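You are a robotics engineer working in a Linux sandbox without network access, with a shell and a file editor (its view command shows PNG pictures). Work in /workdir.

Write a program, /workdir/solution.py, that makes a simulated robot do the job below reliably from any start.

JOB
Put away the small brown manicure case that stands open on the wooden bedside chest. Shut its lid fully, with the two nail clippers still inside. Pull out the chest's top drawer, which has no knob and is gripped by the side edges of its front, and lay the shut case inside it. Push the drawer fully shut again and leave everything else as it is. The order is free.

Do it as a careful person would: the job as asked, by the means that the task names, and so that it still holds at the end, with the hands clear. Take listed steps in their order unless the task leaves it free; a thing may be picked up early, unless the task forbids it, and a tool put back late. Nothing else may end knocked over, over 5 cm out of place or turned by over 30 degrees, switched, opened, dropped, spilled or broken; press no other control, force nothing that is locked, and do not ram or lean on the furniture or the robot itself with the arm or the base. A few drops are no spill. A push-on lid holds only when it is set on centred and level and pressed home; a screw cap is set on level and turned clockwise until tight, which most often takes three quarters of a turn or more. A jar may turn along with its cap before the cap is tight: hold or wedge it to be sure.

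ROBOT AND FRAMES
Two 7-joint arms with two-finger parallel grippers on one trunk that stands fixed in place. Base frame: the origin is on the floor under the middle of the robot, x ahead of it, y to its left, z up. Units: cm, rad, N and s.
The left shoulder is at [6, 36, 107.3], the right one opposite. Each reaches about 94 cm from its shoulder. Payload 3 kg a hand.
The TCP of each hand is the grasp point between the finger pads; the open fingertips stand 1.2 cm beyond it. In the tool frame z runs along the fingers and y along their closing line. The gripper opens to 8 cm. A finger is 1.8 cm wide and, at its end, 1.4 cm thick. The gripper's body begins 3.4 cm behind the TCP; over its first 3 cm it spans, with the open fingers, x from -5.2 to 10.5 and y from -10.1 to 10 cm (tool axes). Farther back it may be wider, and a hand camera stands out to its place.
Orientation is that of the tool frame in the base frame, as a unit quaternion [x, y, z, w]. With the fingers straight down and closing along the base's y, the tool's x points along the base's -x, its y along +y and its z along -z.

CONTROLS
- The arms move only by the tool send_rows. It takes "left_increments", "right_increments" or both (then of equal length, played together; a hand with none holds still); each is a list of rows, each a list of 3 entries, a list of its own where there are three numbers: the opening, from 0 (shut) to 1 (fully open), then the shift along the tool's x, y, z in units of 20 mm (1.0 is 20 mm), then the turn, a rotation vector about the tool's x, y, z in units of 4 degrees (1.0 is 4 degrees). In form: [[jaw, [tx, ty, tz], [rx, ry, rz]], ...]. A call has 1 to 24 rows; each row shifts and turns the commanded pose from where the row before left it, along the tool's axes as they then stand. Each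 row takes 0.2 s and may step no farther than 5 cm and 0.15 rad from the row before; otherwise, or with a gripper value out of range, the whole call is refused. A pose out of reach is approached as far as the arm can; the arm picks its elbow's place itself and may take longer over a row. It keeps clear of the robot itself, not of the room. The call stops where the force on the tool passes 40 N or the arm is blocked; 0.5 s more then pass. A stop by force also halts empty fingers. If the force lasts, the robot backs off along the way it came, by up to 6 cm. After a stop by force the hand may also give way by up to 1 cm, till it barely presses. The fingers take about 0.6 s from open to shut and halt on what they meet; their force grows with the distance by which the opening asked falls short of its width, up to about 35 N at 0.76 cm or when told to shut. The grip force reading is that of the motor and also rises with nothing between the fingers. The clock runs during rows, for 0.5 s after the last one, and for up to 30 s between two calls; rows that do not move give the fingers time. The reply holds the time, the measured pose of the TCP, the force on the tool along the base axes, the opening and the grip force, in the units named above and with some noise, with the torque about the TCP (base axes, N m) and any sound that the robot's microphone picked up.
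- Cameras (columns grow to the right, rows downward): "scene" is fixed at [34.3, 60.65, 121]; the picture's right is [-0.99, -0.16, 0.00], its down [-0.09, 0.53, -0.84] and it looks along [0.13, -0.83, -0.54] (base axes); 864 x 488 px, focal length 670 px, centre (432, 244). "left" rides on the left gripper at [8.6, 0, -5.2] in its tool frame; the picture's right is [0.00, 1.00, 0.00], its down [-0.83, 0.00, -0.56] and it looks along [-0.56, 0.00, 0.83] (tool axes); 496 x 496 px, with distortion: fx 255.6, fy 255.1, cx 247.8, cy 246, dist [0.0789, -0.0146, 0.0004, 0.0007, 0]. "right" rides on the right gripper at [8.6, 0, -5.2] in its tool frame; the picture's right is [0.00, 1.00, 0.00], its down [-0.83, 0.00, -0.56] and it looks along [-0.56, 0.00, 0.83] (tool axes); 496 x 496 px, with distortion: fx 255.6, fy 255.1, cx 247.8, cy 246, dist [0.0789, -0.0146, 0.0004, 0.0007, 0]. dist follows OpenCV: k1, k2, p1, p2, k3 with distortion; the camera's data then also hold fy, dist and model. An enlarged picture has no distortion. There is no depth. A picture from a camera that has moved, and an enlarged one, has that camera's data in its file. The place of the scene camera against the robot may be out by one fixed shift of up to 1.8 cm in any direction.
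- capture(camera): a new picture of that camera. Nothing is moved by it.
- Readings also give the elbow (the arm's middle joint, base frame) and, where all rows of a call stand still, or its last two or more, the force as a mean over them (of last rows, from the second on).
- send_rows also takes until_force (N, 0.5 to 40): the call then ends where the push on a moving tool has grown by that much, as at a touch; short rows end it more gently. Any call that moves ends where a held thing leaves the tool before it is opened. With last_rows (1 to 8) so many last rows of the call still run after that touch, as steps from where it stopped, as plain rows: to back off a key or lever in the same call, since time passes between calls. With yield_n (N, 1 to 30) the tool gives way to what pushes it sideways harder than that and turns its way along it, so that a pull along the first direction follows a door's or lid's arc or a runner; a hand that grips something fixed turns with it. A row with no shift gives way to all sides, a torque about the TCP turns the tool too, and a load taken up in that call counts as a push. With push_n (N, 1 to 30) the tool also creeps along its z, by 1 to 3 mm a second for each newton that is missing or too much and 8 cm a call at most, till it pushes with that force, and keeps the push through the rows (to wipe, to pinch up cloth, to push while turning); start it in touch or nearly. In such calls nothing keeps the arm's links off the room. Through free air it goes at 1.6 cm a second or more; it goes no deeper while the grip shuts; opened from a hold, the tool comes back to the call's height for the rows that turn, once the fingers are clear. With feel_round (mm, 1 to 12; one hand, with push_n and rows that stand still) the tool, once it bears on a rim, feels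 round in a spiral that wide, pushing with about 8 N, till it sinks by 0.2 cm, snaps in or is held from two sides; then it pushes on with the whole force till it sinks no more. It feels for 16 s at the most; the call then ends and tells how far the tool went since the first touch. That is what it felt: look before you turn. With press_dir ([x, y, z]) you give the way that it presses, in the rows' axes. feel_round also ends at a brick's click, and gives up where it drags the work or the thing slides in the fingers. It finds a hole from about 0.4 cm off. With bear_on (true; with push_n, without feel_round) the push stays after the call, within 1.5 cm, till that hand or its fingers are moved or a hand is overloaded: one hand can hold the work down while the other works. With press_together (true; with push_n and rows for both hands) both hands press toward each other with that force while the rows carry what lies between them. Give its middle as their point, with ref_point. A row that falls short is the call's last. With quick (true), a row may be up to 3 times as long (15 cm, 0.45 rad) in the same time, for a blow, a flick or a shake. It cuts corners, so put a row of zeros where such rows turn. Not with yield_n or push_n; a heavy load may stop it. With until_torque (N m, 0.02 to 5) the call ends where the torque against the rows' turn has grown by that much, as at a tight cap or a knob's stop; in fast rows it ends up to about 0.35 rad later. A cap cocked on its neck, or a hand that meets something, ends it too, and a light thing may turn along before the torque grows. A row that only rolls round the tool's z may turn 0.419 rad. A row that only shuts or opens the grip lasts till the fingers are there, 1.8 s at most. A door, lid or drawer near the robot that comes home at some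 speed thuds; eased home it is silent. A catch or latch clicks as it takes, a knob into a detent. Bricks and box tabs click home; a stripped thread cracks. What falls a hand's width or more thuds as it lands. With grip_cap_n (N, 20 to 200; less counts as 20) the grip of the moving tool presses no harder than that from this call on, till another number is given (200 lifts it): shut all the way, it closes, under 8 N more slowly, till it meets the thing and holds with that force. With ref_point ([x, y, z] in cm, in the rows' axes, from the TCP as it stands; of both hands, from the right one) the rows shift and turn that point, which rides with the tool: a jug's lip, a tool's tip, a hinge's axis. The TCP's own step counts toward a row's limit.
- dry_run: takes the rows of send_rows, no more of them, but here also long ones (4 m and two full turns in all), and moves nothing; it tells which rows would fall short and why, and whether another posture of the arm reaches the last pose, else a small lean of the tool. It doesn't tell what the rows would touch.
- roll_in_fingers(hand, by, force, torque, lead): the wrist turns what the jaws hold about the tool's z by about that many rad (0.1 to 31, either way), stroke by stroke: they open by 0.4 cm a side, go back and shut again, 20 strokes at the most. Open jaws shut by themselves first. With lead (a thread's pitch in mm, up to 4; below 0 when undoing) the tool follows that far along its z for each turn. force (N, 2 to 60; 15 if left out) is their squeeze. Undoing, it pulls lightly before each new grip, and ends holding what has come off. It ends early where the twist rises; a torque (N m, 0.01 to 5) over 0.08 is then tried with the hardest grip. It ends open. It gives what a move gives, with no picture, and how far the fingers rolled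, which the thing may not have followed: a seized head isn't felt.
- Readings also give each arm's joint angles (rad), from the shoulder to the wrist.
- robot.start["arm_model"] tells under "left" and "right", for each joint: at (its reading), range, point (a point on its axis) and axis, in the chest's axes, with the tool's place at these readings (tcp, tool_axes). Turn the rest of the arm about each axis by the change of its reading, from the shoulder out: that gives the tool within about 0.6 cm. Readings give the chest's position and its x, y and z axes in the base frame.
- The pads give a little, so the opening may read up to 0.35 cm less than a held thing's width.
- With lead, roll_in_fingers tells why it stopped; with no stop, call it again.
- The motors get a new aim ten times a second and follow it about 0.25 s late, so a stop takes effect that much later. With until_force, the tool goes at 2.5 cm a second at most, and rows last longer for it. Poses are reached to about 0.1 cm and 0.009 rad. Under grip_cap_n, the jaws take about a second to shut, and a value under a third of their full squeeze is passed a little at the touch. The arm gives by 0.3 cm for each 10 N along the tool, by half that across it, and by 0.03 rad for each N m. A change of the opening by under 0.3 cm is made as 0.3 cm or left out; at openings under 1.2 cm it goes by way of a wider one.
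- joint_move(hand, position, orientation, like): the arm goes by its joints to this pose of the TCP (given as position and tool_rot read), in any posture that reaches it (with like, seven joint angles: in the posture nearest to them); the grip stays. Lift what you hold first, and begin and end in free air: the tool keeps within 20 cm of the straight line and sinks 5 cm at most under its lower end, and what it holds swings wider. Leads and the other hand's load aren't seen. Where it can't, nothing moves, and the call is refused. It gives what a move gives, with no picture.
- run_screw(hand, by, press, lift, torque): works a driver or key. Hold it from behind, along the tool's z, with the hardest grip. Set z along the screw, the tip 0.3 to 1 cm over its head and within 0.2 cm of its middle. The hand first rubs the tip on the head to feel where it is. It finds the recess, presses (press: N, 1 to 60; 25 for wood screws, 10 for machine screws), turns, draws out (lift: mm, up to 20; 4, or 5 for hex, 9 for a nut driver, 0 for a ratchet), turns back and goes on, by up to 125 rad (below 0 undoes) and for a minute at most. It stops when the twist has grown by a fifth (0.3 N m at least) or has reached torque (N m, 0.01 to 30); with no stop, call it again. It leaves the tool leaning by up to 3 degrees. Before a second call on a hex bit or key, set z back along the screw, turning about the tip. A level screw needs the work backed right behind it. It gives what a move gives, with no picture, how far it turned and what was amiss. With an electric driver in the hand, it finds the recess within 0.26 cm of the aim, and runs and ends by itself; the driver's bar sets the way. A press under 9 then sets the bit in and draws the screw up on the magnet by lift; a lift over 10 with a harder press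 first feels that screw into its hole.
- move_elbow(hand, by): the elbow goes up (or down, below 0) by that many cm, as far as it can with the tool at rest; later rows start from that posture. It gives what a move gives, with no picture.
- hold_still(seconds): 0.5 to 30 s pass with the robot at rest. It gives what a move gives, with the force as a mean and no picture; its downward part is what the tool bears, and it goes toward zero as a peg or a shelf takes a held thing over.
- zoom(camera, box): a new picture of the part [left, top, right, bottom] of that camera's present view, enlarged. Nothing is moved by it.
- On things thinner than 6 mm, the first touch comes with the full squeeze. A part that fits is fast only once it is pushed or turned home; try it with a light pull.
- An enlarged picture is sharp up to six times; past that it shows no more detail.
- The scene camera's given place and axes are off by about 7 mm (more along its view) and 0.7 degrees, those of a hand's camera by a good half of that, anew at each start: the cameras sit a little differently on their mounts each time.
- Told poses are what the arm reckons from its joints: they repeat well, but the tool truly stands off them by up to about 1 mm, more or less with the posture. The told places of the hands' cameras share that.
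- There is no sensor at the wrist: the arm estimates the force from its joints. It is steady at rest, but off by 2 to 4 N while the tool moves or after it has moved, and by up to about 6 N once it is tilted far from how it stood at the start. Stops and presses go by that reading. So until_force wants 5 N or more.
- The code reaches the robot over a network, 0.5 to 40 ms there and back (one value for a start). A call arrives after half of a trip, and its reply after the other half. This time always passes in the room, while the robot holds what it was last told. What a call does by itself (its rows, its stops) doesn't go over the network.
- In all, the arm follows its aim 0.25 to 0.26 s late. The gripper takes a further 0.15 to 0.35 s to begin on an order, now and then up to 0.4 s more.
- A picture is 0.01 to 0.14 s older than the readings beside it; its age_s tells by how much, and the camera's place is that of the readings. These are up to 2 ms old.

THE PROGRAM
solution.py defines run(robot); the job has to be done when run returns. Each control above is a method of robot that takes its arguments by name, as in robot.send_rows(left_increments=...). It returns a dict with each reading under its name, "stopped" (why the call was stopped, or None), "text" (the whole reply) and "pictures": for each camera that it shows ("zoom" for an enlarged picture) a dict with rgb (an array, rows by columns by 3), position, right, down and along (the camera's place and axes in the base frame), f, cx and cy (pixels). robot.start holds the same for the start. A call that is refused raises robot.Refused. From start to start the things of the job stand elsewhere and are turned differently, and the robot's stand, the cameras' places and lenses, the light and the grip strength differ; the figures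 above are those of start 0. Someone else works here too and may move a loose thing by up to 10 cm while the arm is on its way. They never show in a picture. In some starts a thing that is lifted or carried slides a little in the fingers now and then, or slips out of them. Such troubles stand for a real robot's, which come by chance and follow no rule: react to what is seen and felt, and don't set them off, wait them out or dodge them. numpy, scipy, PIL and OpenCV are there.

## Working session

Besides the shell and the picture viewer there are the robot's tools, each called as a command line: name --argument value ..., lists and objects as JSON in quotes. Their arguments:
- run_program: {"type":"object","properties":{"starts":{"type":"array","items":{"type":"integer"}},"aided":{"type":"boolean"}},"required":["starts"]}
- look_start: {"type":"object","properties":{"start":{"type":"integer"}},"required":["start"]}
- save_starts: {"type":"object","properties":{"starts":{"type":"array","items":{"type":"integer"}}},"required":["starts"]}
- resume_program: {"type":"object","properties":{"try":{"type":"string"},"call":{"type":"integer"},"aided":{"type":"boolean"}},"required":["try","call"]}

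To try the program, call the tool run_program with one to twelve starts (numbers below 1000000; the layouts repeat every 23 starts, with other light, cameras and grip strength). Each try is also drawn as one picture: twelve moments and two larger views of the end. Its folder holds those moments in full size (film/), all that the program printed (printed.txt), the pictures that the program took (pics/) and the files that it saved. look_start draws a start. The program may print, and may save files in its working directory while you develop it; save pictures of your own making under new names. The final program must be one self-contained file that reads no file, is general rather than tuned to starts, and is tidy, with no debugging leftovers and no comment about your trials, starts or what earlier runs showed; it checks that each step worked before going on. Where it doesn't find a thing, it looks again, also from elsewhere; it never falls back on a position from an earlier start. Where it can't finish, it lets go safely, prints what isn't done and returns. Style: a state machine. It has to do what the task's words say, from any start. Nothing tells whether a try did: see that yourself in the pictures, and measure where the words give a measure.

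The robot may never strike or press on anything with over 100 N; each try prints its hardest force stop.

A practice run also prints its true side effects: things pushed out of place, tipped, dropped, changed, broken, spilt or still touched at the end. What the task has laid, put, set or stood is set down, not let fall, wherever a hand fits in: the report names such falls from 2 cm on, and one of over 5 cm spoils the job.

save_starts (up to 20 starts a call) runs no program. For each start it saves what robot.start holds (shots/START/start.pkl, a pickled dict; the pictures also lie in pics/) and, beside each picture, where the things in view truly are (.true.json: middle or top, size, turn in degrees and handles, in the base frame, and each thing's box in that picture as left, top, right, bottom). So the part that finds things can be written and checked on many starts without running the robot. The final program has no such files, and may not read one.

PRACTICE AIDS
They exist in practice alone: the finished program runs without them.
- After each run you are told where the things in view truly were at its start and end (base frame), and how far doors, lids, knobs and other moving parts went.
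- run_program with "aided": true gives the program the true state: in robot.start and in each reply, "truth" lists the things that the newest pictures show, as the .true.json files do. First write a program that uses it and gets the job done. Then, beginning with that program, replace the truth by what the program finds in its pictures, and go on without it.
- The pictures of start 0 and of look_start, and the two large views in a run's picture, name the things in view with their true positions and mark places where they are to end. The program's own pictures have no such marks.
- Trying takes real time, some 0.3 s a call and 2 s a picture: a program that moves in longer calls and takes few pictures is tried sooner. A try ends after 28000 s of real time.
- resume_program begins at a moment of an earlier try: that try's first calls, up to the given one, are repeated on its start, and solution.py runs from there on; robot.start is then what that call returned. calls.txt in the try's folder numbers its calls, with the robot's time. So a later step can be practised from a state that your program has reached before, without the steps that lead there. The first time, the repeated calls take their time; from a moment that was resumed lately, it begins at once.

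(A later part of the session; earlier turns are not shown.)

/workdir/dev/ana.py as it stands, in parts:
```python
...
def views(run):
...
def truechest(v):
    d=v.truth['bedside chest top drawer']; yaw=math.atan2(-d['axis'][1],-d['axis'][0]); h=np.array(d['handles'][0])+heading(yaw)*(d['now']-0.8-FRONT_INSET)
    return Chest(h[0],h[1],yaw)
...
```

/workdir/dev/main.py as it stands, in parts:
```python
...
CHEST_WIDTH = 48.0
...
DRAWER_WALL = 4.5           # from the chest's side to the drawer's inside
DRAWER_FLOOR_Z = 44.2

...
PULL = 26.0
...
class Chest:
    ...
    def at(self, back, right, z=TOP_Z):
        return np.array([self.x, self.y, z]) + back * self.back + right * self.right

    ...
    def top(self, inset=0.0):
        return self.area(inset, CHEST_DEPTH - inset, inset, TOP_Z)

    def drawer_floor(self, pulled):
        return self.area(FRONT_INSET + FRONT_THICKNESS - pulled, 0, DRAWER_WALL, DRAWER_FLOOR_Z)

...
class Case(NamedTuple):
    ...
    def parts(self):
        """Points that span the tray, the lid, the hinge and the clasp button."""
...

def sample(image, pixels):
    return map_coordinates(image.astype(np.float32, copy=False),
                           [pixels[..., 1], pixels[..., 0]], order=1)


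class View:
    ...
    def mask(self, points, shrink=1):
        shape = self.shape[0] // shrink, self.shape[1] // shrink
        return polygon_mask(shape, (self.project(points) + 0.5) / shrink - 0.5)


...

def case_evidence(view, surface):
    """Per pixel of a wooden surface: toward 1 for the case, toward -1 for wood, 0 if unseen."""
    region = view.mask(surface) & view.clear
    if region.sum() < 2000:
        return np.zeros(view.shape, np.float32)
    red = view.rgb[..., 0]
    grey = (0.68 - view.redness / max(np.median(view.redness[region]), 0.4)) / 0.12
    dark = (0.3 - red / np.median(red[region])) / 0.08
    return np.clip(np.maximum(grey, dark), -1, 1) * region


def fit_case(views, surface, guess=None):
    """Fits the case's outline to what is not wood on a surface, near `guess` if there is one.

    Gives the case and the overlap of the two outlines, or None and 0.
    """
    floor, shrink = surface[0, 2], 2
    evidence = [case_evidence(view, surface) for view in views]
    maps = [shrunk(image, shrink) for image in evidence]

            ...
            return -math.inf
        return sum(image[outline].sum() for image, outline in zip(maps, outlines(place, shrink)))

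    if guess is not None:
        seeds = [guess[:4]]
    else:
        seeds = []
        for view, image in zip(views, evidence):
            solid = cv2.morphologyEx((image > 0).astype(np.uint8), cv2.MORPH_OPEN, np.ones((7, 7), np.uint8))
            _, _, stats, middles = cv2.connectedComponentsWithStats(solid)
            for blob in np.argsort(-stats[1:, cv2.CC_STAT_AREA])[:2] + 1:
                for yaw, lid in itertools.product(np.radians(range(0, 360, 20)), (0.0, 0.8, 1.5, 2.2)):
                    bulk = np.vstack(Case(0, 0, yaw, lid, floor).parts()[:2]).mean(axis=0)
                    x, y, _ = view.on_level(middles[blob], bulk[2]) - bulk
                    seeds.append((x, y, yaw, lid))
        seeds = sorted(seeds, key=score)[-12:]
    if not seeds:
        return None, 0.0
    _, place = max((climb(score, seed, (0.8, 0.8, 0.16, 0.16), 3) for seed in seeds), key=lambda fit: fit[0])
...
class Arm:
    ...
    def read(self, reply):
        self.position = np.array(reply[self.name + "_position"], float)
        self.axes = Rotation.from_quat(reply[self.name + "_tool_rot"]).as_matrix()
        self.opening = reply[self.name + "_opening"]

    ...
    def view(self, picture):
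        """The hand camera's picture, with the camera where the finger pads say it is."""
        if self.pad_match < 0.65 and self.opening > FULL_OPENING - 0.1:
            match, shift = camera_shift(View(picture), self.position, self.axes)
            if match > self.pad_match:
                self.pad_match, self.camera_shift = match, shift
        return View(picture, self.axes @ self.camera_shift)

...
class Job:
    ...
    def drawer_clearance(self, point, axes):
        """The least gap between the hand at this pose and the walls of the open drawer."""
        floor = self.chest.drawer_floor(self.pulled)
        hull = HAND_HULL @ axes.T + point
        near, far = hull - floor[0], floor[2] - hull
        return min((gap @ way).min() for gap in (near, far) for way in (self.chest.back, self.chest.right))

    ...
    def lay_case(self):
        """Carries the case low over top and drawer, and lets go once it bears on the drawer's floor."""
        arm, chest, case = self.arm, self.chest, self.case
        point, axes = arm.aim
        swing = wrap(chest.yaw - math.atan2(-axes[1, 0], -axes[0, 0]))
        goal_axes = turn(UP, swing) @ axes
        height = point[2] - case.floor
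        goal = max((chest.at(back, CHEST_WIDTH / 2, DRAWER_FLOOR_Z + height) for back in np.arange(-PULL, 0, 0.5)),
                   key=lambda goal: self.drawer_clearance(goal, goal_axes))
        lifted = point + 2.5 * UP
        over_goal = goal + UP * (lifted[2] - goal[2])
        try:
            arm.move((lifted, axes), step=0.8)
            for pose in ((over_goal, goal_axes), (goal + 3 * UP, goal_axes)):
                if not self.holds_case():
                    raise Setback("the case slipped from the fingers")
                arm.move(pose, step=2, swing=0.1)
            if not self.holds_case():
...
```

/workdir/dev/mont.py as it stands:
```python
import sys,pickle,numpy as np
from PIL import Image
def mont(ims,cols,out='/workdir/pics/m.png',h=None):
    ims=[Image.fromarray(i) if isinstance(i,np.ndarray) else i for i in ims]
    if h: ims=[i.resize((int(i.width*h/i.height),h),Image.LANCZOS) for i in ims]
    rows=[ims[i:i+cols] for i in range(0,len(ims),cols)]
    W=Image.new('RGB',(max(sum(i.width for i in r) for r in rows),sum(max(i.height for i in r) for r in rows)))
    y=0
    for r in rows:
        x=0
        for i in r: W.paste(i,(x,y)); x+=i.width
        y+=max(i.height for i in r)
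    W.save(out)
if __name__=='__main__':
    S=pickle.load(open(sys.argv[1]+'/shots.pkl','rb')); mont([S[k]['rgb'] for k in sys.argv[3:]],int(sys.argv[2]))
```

View /workdir/pics/m.png

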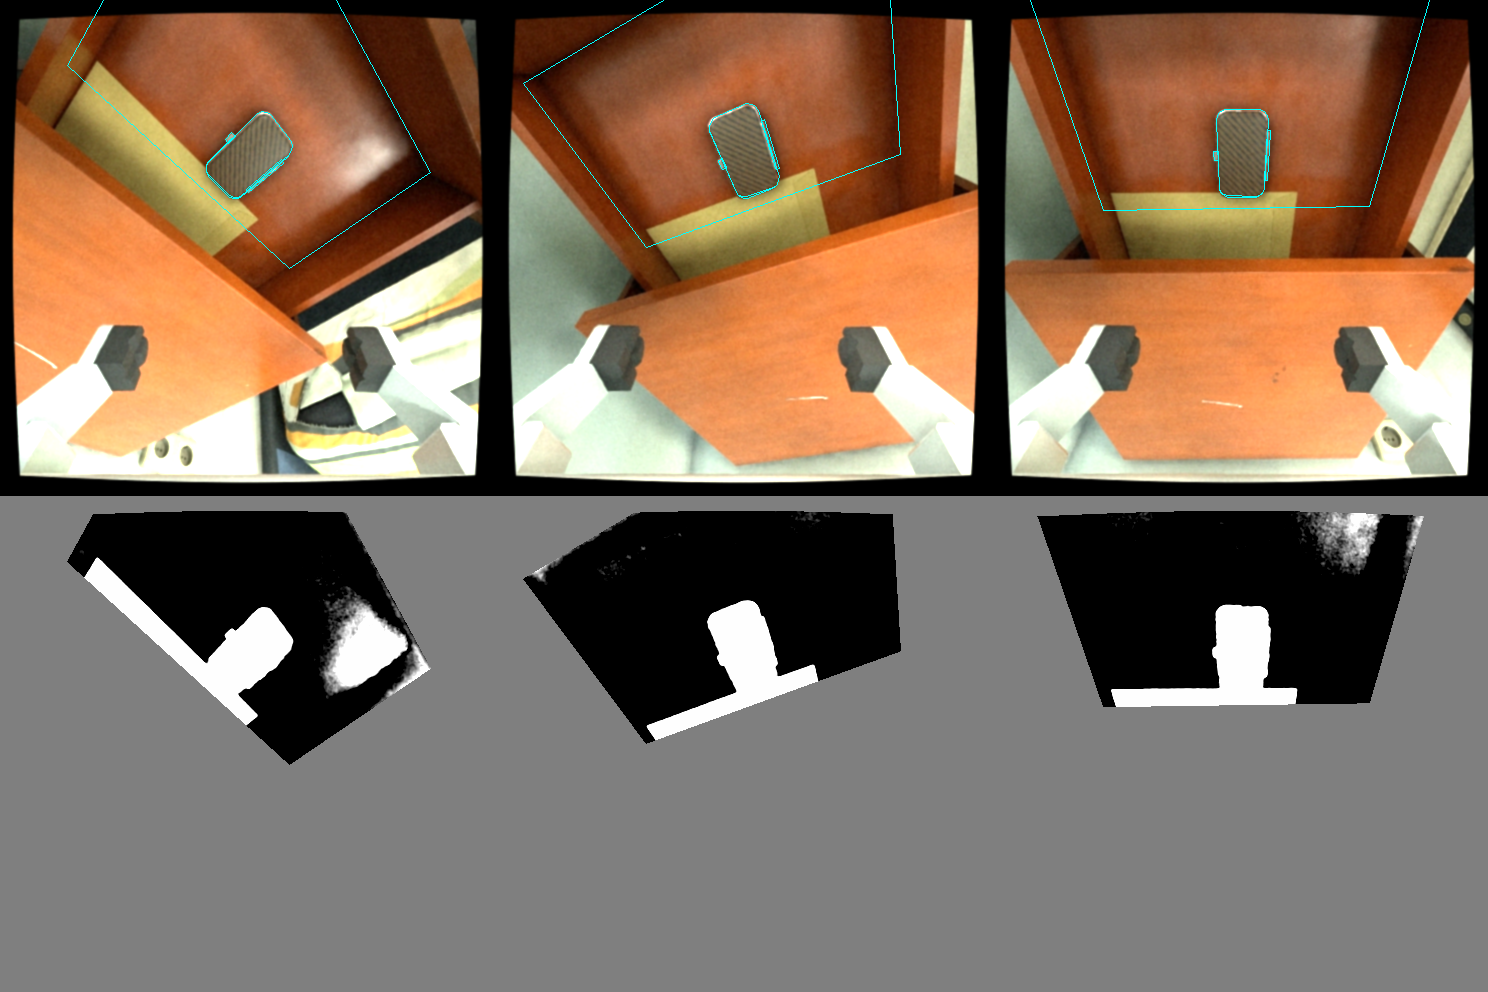

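```bash
cd /workdir/dev; python - <<'E'
s=open('main.py').read()
old=s[s.index('def case_evidence'):s.index('def fit_case')]
new='''def case_evidence(view, surface):
    """Per pixel of a wooden surface: toward 1 for the case, toward -1 for the rest, 0 if unseen."""
    region = view.mask(surface) & view.clear
    if region.sum() < 2000:
        return np.zeros(view.shape, np.float32)
    brightness = view.rgb[..., 0] / np.median(view.rgb[..., 0][region])
    grey = (0.68 - view.redness / max(np.median(view.redness[region]), 0.4)) / 0.12
    dark = (0.3 - brightness) / 0.08
    # Paper and glare are grey like the case, but pale over a wider patch than its metal parts.
    pale = cv2.morphologyEx((brightness > 0.85).astype(np.uint8), cv2.MORPH_OPEN, np.ones((15, 15), np.uint8))
    evidence = np.clip(np.maximum(grey, dark), -1, 1)
    return np.where(pale > 0, np.minimum(evidence, -0.3), evidence) * region


'''
s=s.replace(old,new)
s=s.replace('''        goal = max((chest.at(back, CHEST_WIDTH / 2, DRAWER_FLOOR_Z + height) for back in np.arange(-PULL, 0, 0.5)),
                   key=lambda goal: self.drawer_clearance(goal, goal_axes))
''','''        goal = max((chest.at(back, CHEST_WIDTH / 2, DRAWER_FLOOR_Z + height) for back in np.arange(-PULL, 0, 0.25)),
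                   key=lambda goal: min(self.drawer_clearance(goal, goal_axes), 1.6))
''')
s=s.replace('DRAWER_FLOOR_Z = 44.2','DRAWER_FLOOR_Z = 44.3')
open('main.py','w').write(s)
E
cat > t1.py <<'E'
from ana import *
V=views('../runs/008_start0')
ims=[]
for n in (55,57,59,7,18,44):
    v=V[n]; ch=truechest(v)
    e=case_evidence(v,ch.drawer_floor(26) if n>50 else ch.top(.4)); ims.append(np.repeat(((e+1)*127).astype(np.uint8)[...,None],3,2))
mont(ims,3)
for ns in ((3,5),(7,9),(11,),(18,20),(40,42),(44,),(55,57),(59,),(66,68),(77,80),(88,90),(99,101)):
    vs=[V[n] for n in ns]; ch=truechest(vs[0]); print(ns,*fit_case(vs,ch.drawer_floor(26) if ns[0]>50 else ch.top(.4)))
E
python t1.py | sed 's/np.float64//g'
```

```text
(3, 5) Case(x=(72.05685152184358), y=(-27.07156113428567), yaw=(5.2569219055841225), lid=(1.48), floor=(59.1)) 0.9200965525778301
(7, 9) Case(x=(72.080748945293), y=(-27.031354222030313), yaw=(5.2450536063818545), lid=(1.47), floor=(59.1)) 0.9092458167194901
(11,) Case(x=(72.15697123876362), y=(-27.11493091687097), yaw=(5.225987755982989), lid=(1.52), floor=(59.1)) 0.9253175146398965
(18, 20) Case(x=(72.05031649025565), y=(-27.00963870483652), yaw=(5.255053606381854), lid=(0.03), floor=(59.1)) 0.9735718459256596
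(40, 42) Case(x=(72.07323425261428), y=(-27.033714077830158), yaw=(5.250053606381854), lid=(0.03), floor=(59.1)) 0.9689891260571889
(44,) Case(x=(72.12724827804907), y=(-26.973465448201694), yaw=(5.250053606381854), lid=(0.01), floor=(59.1)) 0.9724494520759377
(55, 57) Case(x=(52.368753106743156), y=(-25.613303864444035), yaw=(4.686921905584122), lid=(0.01), floor=(44.3)) 0.9506736443603162
(59,) Case(x=(52.302530316238375), y=(-25.573084284306116), yaw=(4.6769219055841225), lid=(0.019999999999999945), floor=(44.3)) 0.9491301475445937
(66, 68) Case(x=(52.39683226496083), y=(-25.576217591880255), yaw=(4.686921905584122), lid=(0.01), floor=(44.3)) 0.9437928745297632
(77, 80) Case(x=(52.287424812290276), y=(-25.534318631624352), yaw=(4.696921905584122), lid=(0.049999999999999996), floor=(44.3)) 0.9416492348343058
(88, 90) Case(x=(52.326042489654), y=(-25.564275173374448), yaw=(4.686921905584122), lid=(0.02), floor=(44.3)) 0.9437569060773481
(99, 101) Case(x=(52.43920688287946), y=(-25.587420190709246), yaw=(4.686921905584122), lid=(0.01), floor=(44.3)) 0.9411370490338434
```

View /workdir/pics/m.png

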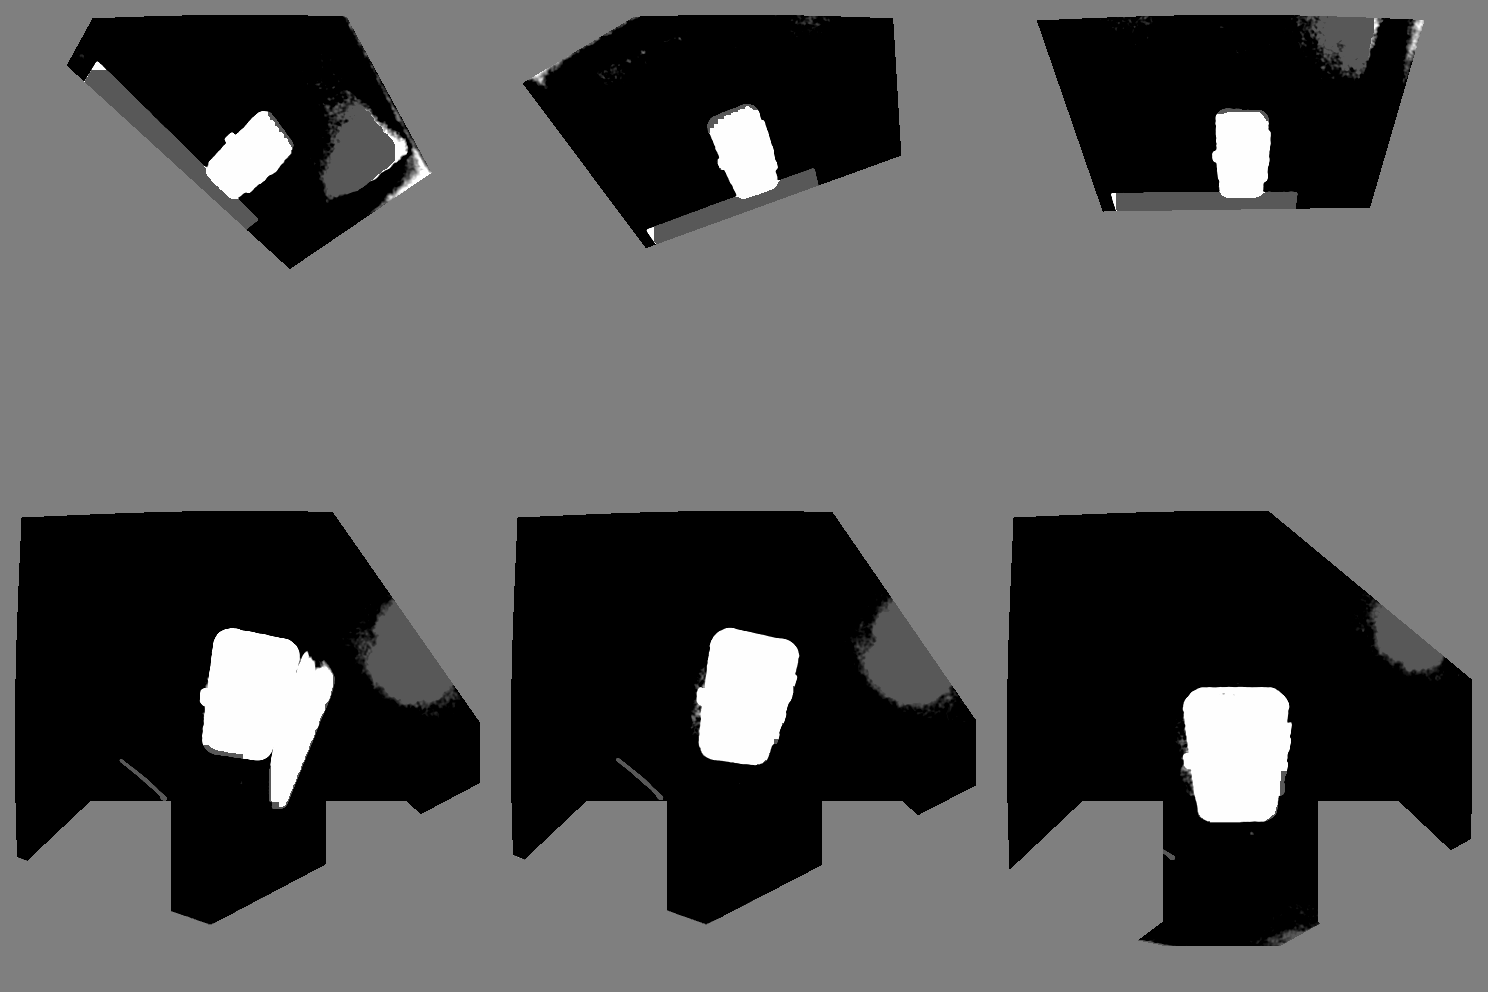

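```bash
cd /workdir/dev; python - <<'E'
s=open('main.py').read()
s=s.replace('''    pale = cv2.morphologyEx((brightness > 0.85).astype(np.uint8), cv2.MORPH_OPEN, np.ones((15, 15), np.uint8))
    evidence = np.clip(np.maximum(grey, dark), -1, 1)
    return np.where(pale > 0, np.minimum(evidence, -0.3), evidence) * region
''','''    pale = wide_parts((brightness > 0.8) & (grey > -0.8), 15)
    evidence = np.clip(np.maximum(grey, dark), -1, 1)
    return np.where(pale, np.minimum(evidence, -0.3), evidence) * region
''')
s=s.replace('''def sample(image, pixels):''','''def wide_parts(mask, width):
    disc = cv2.getStructuringElement(cv2.MORPH_ELLIPSE, (width, width))
    return cv2.morphologyEx(mask.astype(np.uint8), cv2.MORPH_OPEN, disc)


def sample(image, pixels):''')
s=s.replace('''            solid = cv2.morphologyEx((image > 0).astype(np.uint8), cv2.MORPH_OPEN, np.ones((7, 7), np.uint8))
            _, _, stats, middles = cv2.connectedComponentsWithStats(solid)
''','''            _, _, stats, middles = cv2.connectedComponentsWithStats(wide_parts(image > 0, 7))
''')
open('main.py','w').write(s)
E
python t1.py | sed 's/np.float64//g'; cat main.py dbg.py > ../solution.py
```

```text
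(3, 5) Case(x=(72.11307013305078), y=(-27.075747566384894), yaw=(5.280987755982988), lid=(1.5), floor=(59.1)) 0.9200245323520393
(7, 9) Case(x=(72.16861733393803), y=(-27.130896872256763), yaw=(5.265053606381854), lid=(1.5), floor=(59.1)) 0.9224879734399349
(11,) Case(x=(72.17263389345781), y=(-27.149968325500076), yaw=(5.245987755982989), lid=(1.52), floor=(59.1)) 0.9530206435944141
(18, 20) Case(x=(72.05273596792335), y=(-27.0077415324285), yaw=(5.251921905584123), lid=(0.019999999999999997), floor=(59.1)) 0.9742458352093651
(40, 42) Case(x=(72.09955574619468), y=(-27.02159348036452), yaw=(5.260053606381854), lid=(0.0), floor=(59.1)) 0.967494275580299
(44,) Case(x=(72.15334883446954), y=(-26.97517858811365), yaw=(5.246921905584123), lid=(0.0), floor=(59.1)) 0.9799537393986122
(55, 57) Case(x=(52.18376353967784), y=(-25.61472176565183), yaw=(4.686921905584122), lid=(0.0), floor=(44.3)) 0.9738282961016207
(59,) Case(x=(52.23679594948289), y=(-25.56271433795888), yaw=(4.686921905584122), lid=(0.01), floor=(44.3)) 0.9793542719086317
(66, 68) Case(x=(52.170998460301114), y=(-25.562040390009404), yaw=(4.686921905584122), lid=(0.06), floor=(44.3)) 0.973755853207013
(77, 80) Case(x=(52.173527941331834), y=(-25.563739320754717), yaw=(4.686921905584122), lid=(0.06), floor=(44.3)) 0.9710477439091009
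(88, 90) Case(x=(52.229784797513574), y=(-25.581563991212278), yaw=(4.701921905584122), lid=(0.03), floor=(44.3)) 0.9674423686223096
(99, 101) Case(x=(52.22584996762703), y=(-25.591565080667614), yaw=(4.687856055185257), lid=(0.06), floor=(44.3)) 0.9677702258276694
```

run_program --starts '[0,1,5,7,8,21]' --aided true

```text
start 0: the program ran to its end; ended at 138 s after 68 calls; force stops 0; side effects: none; picture: runs/009_start0/film.png
truly, at the start (base frame, cm): brown manicure case lid middle [70.2, -23.9, 63.4], turned to 85.1 degrees (shut 0.0, open 180.0); bedside chest top drawer middle [78.9, -25.1, 47.0], slid to 0.0 (shut 0.0, open 33.0); manicure case middle [72.1, -26.9, 59.6], turned 32.0 degrees; drawer lock middle [61.4, -45.9, 52.9], turned to -0.0 degrees (shut 0.0, open 90.0); brown set large clipper elastic middle [71.6, -28.8, 59.7], slid to 0.24 (shut 0.0, open 0.6); large nail clipper middle [71.4, -28.9, 59.5], turned 32.0 degrees; brown set large nail clipper lever middle [71.9, -28.6, 59.8], turned to -0.0 degrees (shut 0.0, open 174.0); brown set large nail clipper jaw middle [71.8, -28.7, 59.7], turned to -0.0 degrees (shut 0.0, open 2.0); brown set small clipper elastic middle [70.1, -26.5, 59.7], slid to 0.24 (shut 0.0, open 0.6); brown set spare elastic middle [70.8, -27.6, 59.4], slid to -0.0 (shut 0.0, open 0.6); brown set small nail clipper lever middle [70.5, -26.3, 59.8], turned to -0.0 degrees (shut 0.0, open 174.0); brown set small nail clipper jaw middle [70.4, -26.4, 59.7], turned to -0.0 degrees (shut 0.0, open 2.0); brown case clasp button middle [73.7, -29.6, 59.9], slid to -0.0 (shut 0.0, open 0.2)
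truly, at the end (base frame, cm): bedside chest top drawer middle [78.9, -25.1, 47.0], slid to -0.0 (shut 0.0, open 33.0); drawer lock middle [61.4, -45.9, 52.9], turned to -0.0 degrees (shut 0.0, open 90.0)
truly, parts that move: brown manicure case lid turns from 0 (shut) to 180 (open) degrees: 85.1 at the start, -0 to 85.1 on the way, 1 at the end; bedside chest top drawer slides from 0 (shut) to 330 (open) mm: 0 at the start, 0 to 258.9 on the way, -0 at the end; drawer lock turns from 0 (shut) to 90 (open) degrees: -0 at the start, -0 to -0 on the way, -0 at the end; brown set large clipper elastic slides from 0 (shut) to 6 (open) mm: 2.4 at the start, 2.4 to 2.4 on the way, 2.4 at the end; brown set large nail clipper lever turns from 0 (shut) to 174 (open) degrees: -0 at the start, -0 to -0 on the way, -0 at the end; brown set large nail clipper jaw turns from 0 (shut) to 2 (open) degrees: -0 at the start, -0 to -0 on the way, -0 at the end; brown set small clipper elastic slides from 0 (shut) to 6 (open) mm: 2.4 at the start, 2.4 to 2.4 on the way, 2.4 at the end; brown set spare elastic slides from 0 (shut) to 6 (open) mm: -0 at the start, -0 to -0 on the way, -0 at the end
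The shut case lies in the shut drawer.

start 1: the program ran to its end; ended at 131 s after 63 calls; force stops 0; side effects: none; picture: runs/009_start1/film.png
truly, at the start (base frame, cm): brown manicure case lid middle [65.6, -15.2, 63.4], turned to 85.1 degrees (shut 0.0, open 180.0); bedside chest top drawer middle [78.9, -15.1, 47.0], slid to 0.0 (shut 0.0, open 33.0); manicure case middle [65.0, -18.7, 59.6], turned -10.0 degrees; brown case clasp button middle [64.4, -21.9, 59.9], slid to -0.0 (shut 0.0, open 0.2); brown set large clipper elastic middle [63.3, -19.8, 59.7], slid to 0.24 (shut 0.0, open 0.6); large nail clipper middle [63.1, -19.8, 59.5], turned -10.0 degrees; brown set large nail clipper lever middle [63.7, -19.9, 59.8], turned to -0.0 degrees (shut 0.0, open 174.0); brown set large nail clipper jaw middle [63.6, -19.9, 59.7], turned to -0.0 degrees (shut 0.0, open 2.0); brown set ear pick elastic middle [65.3, -15.5, 64.2], slid to -0.0 (shut 0.0, open 0.6); brown set spare elastic middle [63.5, -18.5, 59.4], slid to -0.0 (shut 0.0, open 0.6); drawer lock middle [61.4, -35.9, 52.9], turned to -0.0 degrees (shut 0.0, open 90.0); brown set tweezers elastic middle [65.3, -15.3, 63.0], slid to -0.0 (shut 0.0, open 0.6); brown set small clipper elastic middle [63.8, -17.2, 59.7], slid to 0.24 (shut 0.0, open 0.6); small nail clipper middle [63.6, -17.1, 59.5], turned -10.0 degrees; brown set small nail clipper lever middle [64.2, -17.3, 59.8], turned to -0.0 degrees (shut 0.0, open 174.0); brown set small nail clipper jaw middle [64.1, -17.2, 59.7], turned to -0.0 degrees (shut 0.0, open 2.0)
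truly, at the end (base frame, cm): bedside chest top drawer middle [78.9, -15.1, 47.0], slid to -0.0 (shut 0.0, open 33.0); drawer lock middle [61.4, -35.9, 52.9], turned to -0.0 degrees (shut 0.0, open 90.0)
truly, parts that move: brown manicure case lid turns from 0 (shut) to 180 (open) degrees: 85.1 at the start, 0 to 85.1 on the way, 1 at the end; bedside chest top drawer slides from 0 (shut) to 330 (open) mm: 0 at the start, 0 to 258.1 on the way, -0 at the end; brown case clasp button slides from 0 (shut) to 2 (open) mm: -0 at the start, -0 to -0 on the way, -0 at the end; brown set large clipper elastic slides from 0 (shut) to 6 (open) mm: 2.4 at the start, 2.4 to 2.4 on the way, 2.4 at the end; brown set large nail clipper lever turns from 0 (shut) to 174 (open) degrees: -0 at the start, -0 to -0 on the way, -0 at the end; brown set large nail clipper jaw turns from 0 (shut) to 2 (open) degrees: -0 at the start, -0 to -0 on the way, -0 at the end; brown set ear pick elastic slides from 0 (shut) to 6 (open) mm: -0 at the start, -0 to -0 on the way, -0 at the end; brown set spare elastic slides from 0 (shut) to 6 (open) mm: -0 at the start, -0 to -0 on the way, -0 at the end
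The shut case lies in the shut drawer.

start 5: the program ran to its end; ended at 106 s after 66 calls; force stops 0; side effects: none; picture: runs/009_start5/film.png
truly, at the start (base frame, cm): brown manicure case lid middle [76.0, 19.0, 63.4], turned to 85.1 degrees (shut 0.0, open 180.0); bedside chest top drawer middle [84.2, 27.5, 47.0], slid to 0.0 (shut 0.0, open 33.0); manicure case middle [77.2, 15.6, 59.6], turned 19.0 degrees; brown set ear pick elastic middle [75.9, 18.7, 64.2], slid to -0.0 (shut 0.0, open 0.6); brown set tweezers elastic middle [75.9, 18.8, 63.0], slid to -0.0 (shut 0.0, open 0.6); brown set file elastic middle [75.9, 18.8, 61.7], slid to -0.0 (shut 0.0, open 0.6); brown set large clipper elastic middle [76.3, 13.9, 59.7], slid to 0.24 (shut 0.0, open 0.6); large nail clipper middle [76.1, 13.8, 59.5], turned 19.0 degrees; brown set large nail clipper lever middle [76.7, 14.0, 59.8], turned to -0.0 degrees (shut 0.0, open 174.0); brown set large nail clipper jaw middle [76.6, 14.0, 59.7], turned to -0.0 degrees (shut 0.0, open 2.0); brown case clasp button middle [78.2, 12.6, 59.9], slid to -0.0 (shut 0.0, open 0.2); brown set small clipper elastic middle [75.4, 16.4, 59.7], slid to 0.24 (shut 0.0, open 0.6); brown set small nail clipper lever middle [75.8, 16.6, 59.8], turned to -0.0 degrees (shut 0.0, open 174.0); brown set small nail clipper jaw middle [75.7, 16.5, 59.7], turned to -0.0 degrees (shut 0.0, open 2.0); small nail clipper middle [75.2, 16.4, 59.5], turned 19.0 degrees; brown set spare elastic middle [75.8, 15.2, 59.4], slid to -0.0 (shut 0.0, open 0.6)
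truly, at the end (base frame, cm): brown manicure case lid middle [77.2, 15.7, 60.9], turned to 1.0 degrees (shut 0.0, open 180.0); bedside chest top drawer middle [66.1, 9.4, 47.0], slid to 25.61 (shut 0.0, open 33.0); manicure case middle [77.2, 15.6, 59.6], turned 19.0 degrees; inside of the bedside chest top drawer top [64.4, 6.8, 44.3], turned -45.0 degrees; brown case clasp button middle [78.3, 12.6, 59.9], slid to -0.0 (shut 0.0, open 0.2); desk lamp middle [58.1, -74.9, 97.8], turned -37.0 degrees; desk lamp cord middle [70.9, -64.9, 78.4]
truly, parts that move: brown manicure case lid turns from 0 (shut) to 180 (open) degrees: 85.1 at the start, 0 to 85.1 on the way, 1 at the end; bedside chest top drawer slides from 0 (shut) to 330 (open) mm: 0 at the start, 0 to 256.1 on the way, 256.1 at the end; brown set ear pick elastic slides from 0 (shut) to 6 (open) mm: -0 at the start, -0 to -0 on the way, -0 at the end; brown set tweezers elastic slides from 0 (shut) to 6 (open) mm: -0 at the start, -0 to -0 on the way, -0 at the end; brown set file elastic slides from 0 (shut) to 6 (open) mm: -0 at the start, -0 to -0 on the way, -0 at the end; brown set large clipper elastic slides from 0 (shut) to 6 (open) mm: 2.4 at the start, 2.4 to 2.4 on the way, 2.4 at the end; brown set large nail clipper lever turns from 0 (shut) to 174 (open) degrees: -0 at the start, -0 to -0 on the way, -0 at the end; brown set large nail clipper jaw turns from 0 (shut) to 2 (open) degrees: -0 at the start, -0 to -0 on the way, -0 at the end
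open_drawer: the left arm stopped: it fell short
inspect: the left arm stopped: it fell short
inspect: the left arm stopped: it fell short
inspect: the left arm stopped: it fell short
inspect: the left arm stopped: it fell short
inspect: the left arm stopped: it fell short
inspect: the left arm stopped: it fell short
inspect: the left arm stopped: it fell short
inspect: the left arm stopped: it fell short
inspect: the left arm stopped: it fell short
inspect: the left arm stopped: it fell short
inspect: the left arm stopped: it fell short
inspect: the left arm stopped: it fell short
inspect: the left arm stopped: it fell short
inspect: the left arm stopped: it fell short
inspect: the left arm stopped: it fell short
inspect: the left arm stopped: it fell short
inspect: the left arm stopped: it fell short
inspect: the left arm stopped: it fell short
inspect: the left arm stopped: it fell short
inspect: the left arm stopped: it fell short
inspect: the left arm stopped: it fell short
finish: the left arm stopped: it fell short
Not done: the case has not been laid in the drawer; the drawer is not shut

start 7: the program ran to its end; ended at 101 s after 53 calls; force stops 0; side effects: none; picture: runs/009_start7/film.png
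truly, at the start (base frame, cm): brown manicure case lid middle [82.1, -38.1, 63.4], turned to 85.1 degrees (shut 0.0, open 180.0); bedside chest top drawer middle [88.9, -40.1, 47.0], slid to 0.0 (shut 0.0, open 33.0); manicure case middle [80.8, -41.4, 59.6], turned -22.0 degrees; drawer lock middle [71.4, -60.9, 52.9], turned to -0.0 degrees (shut 0.0, open 90.0)
truly, at the end (base frame, cm): brown manicure case lid middle [80.9, -41.4, 60.9], turned to 1.0 degrees (shut 0.0, open 180.0); bedside chest top drawer middle [88.9, -40.1, 47.0], slid to 0.0 (shut 0.0, open 33.0); manicure case middle [80.9, -41.4, 59.6], turned -22.0 degrees
truly, parts that move: brown manicure case lid turns from 0 (shut) to 180 (open) degrees: 85.1 at the start, 0 to 85.1 on the way, 1 at the end; bedside chest top drawer slides from 0 (shut) to 330 (open) mm: 0 at the start, 0 to 0 on the way, 0 at the end; drawer lock turns from 0 (shut) to 90 (open) degrees: -0 at the start, -0 to -0 on the way, -0 at the end; brown set pusher elastic slides from 0 (shut) to 6 (open) mm: -0 at the start, -0 to -0 on the way, -0 at the end; brown set ear pick elastic slides from 0 (shut) to 6 (open) mm: -0 at the start, -0 to -0 on the way, -0 at the end; brown set tweezers elastic slides from 0 (shut) to 6 (open) mm: -0 at the start, -0 to -0 on the way, -0 at the end; brown set file elastic slides from 0 (shut) to 6 (open) mm: -0 at the start, -0 to -0 on the way, -0 at the end; brown set small nail clipper lever turns from 0 (shut) to 174 (open) degrees: -0 at the start, -0 to -0 on the way, -0 at the end
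open_drawer: the right arm stopped: it fell short
open_drawer: the right arm stopped: it fell short
open_drawer: the right arm stopped: it fell short
open_drawer: the right arm stopped: it fell short
Not done: the case has not been laid in the drawer

start 8: the program ran to its end; ended at 69 s after 97 calls; force stops 0; side effects: none; picture: runs/009_start8/film.png
truly, at the start (base frame, cm): brown manicure case lid middle [71.1, 5.8, 63.4], turned to 85.1 degrees (shut 0.0, open 180.0); bedside chest top drawer middle [77.1, 20.4, 47.0], slid to 0.0 (shut 0.0, open 33.0); manicure case middle [68.4, 8.1, 59.6], turned -131.0 degrees; brown case clasp button middle [66.0, 10.2, 59.9], slid to -0.0 (shut 0.0, open 0.2); brown set pusher elastic middle [70.9, 6.2, 65.2], slid to -0.0 (shut 0.0, open 0.6); brown set large clipper elastic middle [68.3, 10.1, 59.7], slid to 0.24 (shut 0.0, open 0.6); brown set large nail clipper lever middle [68.0, 9.8, 59.8], turned to -0.0 degrees (shut 0.0, open 174.0); brown set large nail clipper jaw middle [68.1, 9.9, 59.7], turned to -0.0 degrees (shut 0.0, open 2.0); large nail clipper middle [68.5, 10.3, 59.5], turned -131.0 degrees; brown set ear pick elastic middle [71.0, 6.1, 64.2], slid to -0.0 (shut 0.0, open 0.6); brown set tweezers elastic middle [71.1, 6.0, 63.0], slid to -0.0 (shut 0.0, open 0.6); brown set spare elastic middle [69.4, 9.2, 59.4], slid to -0.0 (shut 0.0, open 0.6); brown set file elastic middle [71.1, 6.0, 61.7], slid to -0.0 (shut 0.0, open 0.6); brown set small clipper elastic middle [70.3, 8.3, 59.7], slid to 0.24 (shut 0.0, open 0.6); brown set small nail clipper lever middle [70.1, 8.0, 59.8], turned to -0.0 degrees (shut 0.0, open 174.0); brown set small nail clipper jaw middle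 [70.1, 8.1, 59.7], turned to -0.0 degrees (shut 0.0, open 2.0)
truly, at the end (base frame, cm): brown manicure case lid middle [68.5, 8.1, 60.9], turned to 1.0 degrees (shut 0.0, open 180.0); bedside chest top drawer middle [77.1, 20.4, 47.0], slid to 0.0 (shut 0.0, open 33.0); manicure case middle [68.4, 8.1, 59.6], turned -131.0 degrees; desk lamp middle [51.0, -82.0, 97.8], turned -37.0 degrees
truly, parts that move: brown manicure case lid turns from 0 (shut) to 180 (open) degrees: 85.1 at the start, 0 to 85.1 on the way, 1 at the end; bedside chest top drawer slides from 0 (shut) to 330 (open) mm: 0 at the start, 0 to 0 on the way, 0 at the end; brown case clasp button slides from 0 (shut) to 2 (open) mm: -0 at the start, -0 to -0 on the way, -0 at the end; brown set pusher elastic slides from 0 (shut) to 6 (open) mm: -0 at the start, -0 to -0 on the way, -0 at the end; brown set large clipper elastic slides from 0 (shut) to 6 (open) mm: 2.4 at the start, 2.4 to 2.4 on the way, 2.4 at the end; brown set large nail clipper lever turns from 0 (shut) to 174 (open) degrees: -0 at the start, -0 to -0 on the way, -0 at the end; brown set large nail clipper jaw turns from 0 (shut) to 2 (open) degrees: -0 at the start, -0 to -0 on the way, -0 at the end; brown set ear pick elastic slides from 0 (shut) to 6 (open) mm: -0 at the start, -0 to -0 on the way, -0 at the end
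open_drawer: no arm reaches the drawer's edge
open_drawer: no arm reaches the drawer's edge
open_drawer: no arm reaches the drawer's edge
open_drawer: no arm reaches the drawer's edge
Not done: the case has not been laid in the drawer

start 21: the program ran to its end; ended at 139 s after 66 calls; force stops 0; side effects: none; picture: runs/009_start21/film.png
truly, at the start (base frame, cm): brown manicure case lid middle [81.5, -24.9, 63.4], turned to 85.1 degrees (shut 0.0, open 180.0); bedside chest top drawer middle [83.9, -25.1, 47.0], slid to 0.0 (shut 0.0, open 33.0); manicure case middle [78.4, -26.6, 59.6], turned -62.0 degrees; brown set pusher elastic middle [81.1, -24.9, 65.2], slid to -0.0 (shut 0.0, open 0.6); brown set ear pick elastic middle [81.2, -24.9, 64.2], slid to -0.0 (shut 0.0, open 0.6); brown set tweezers elastic middle [81.3, -24.8, 63.0], slid to -0.0 (shut 0.0, open 0.6); brown set file elastic middle [81.4, -24.8, 61.7], slid to -0.0 (shut 0.0, open 0.6); brown set small clipper elastic middle [78.9, -24.7, 59.7], slid to 0.24 (shut 0.0, open 0.6); small nail clipper middle [78.8, -24.5, 59.5], turned -62.0 degrees; brown set small nail clipper jaw middle [79.1, -25.0, 59.7], turned to -0.0 degrees (shut 0.0, open 2.0); brown set small nail clipper lever middle [79.1, -25.1, 59.8], turned to -0.0 degrees (shut 0.0, open 174.0); brown set spare elastic middle [77.7, -25.3, 59.4], slid to -0.0 (shut 0.0, open 0.6); brown set large clipper elastic middle [76.5, -25.9, 59.7], slid to 0.24 (shut 0.0, open 0.6); large nail clipper middle [76.4, -25.8, 59.5], turned -62.0 degrees; brown set large nail clipper jaw middle [76.6, -26.2, 59.7], turned to -0.0 degrees (shut 0.0, open 2.0); brown set large nail clipper lever middle [76.7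, -26.3, 59.8], turned to -0.0 degrees (shut 0.0, open 174.0)
truly, at the end (base frame, cm): bedside chest top drawer middle [83.9, -25.1, 47.0], slid to -0.0 (shut 0.0, open 33.0)
truly, parts that move: brown manicure case lid turns from 0 (shut) to 180 (open) degrees: 85.1 at the start, 0 to 85.1 on the way, 1 at the end; bedside chest top drawer slides from 0 (shut) to 330 (open) mm: 0 at the start, 0 to 260.6 on the way, -0 at the end; brown set pusher elastic slides from 0 (shut) to 6 (open) mm: -0 at the start, -0 to -0 on the way, -0 at the end; brown set ear pick elastic slides from 0 (shut) to 6 (open) mm: -0 at the start, -0 to -0 on the way, -0 at the end; brown set tweezers elastic slides from 0 (shut) to 6 (open) mm: -0 at the start, -0 to -0 on the way, -0 at the end; brown set file elastic slides from 0 (shut) to 6 (open) mm: -0 at the start, -0 to -0 on the way, -0 at the end; brown set small clipper elastic slides from 0 (shut) to 6 (open) mm: 2.4 at the start, 2.4 to 2.4 on the way, 2.4 at the end; brown set small nail clipper jaw turns from 0 (shut) to 2 (open) degrees: -0 at the start, -0 to -0 on the way, -0 at the end
The shut case lies in the shut drawer.
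```

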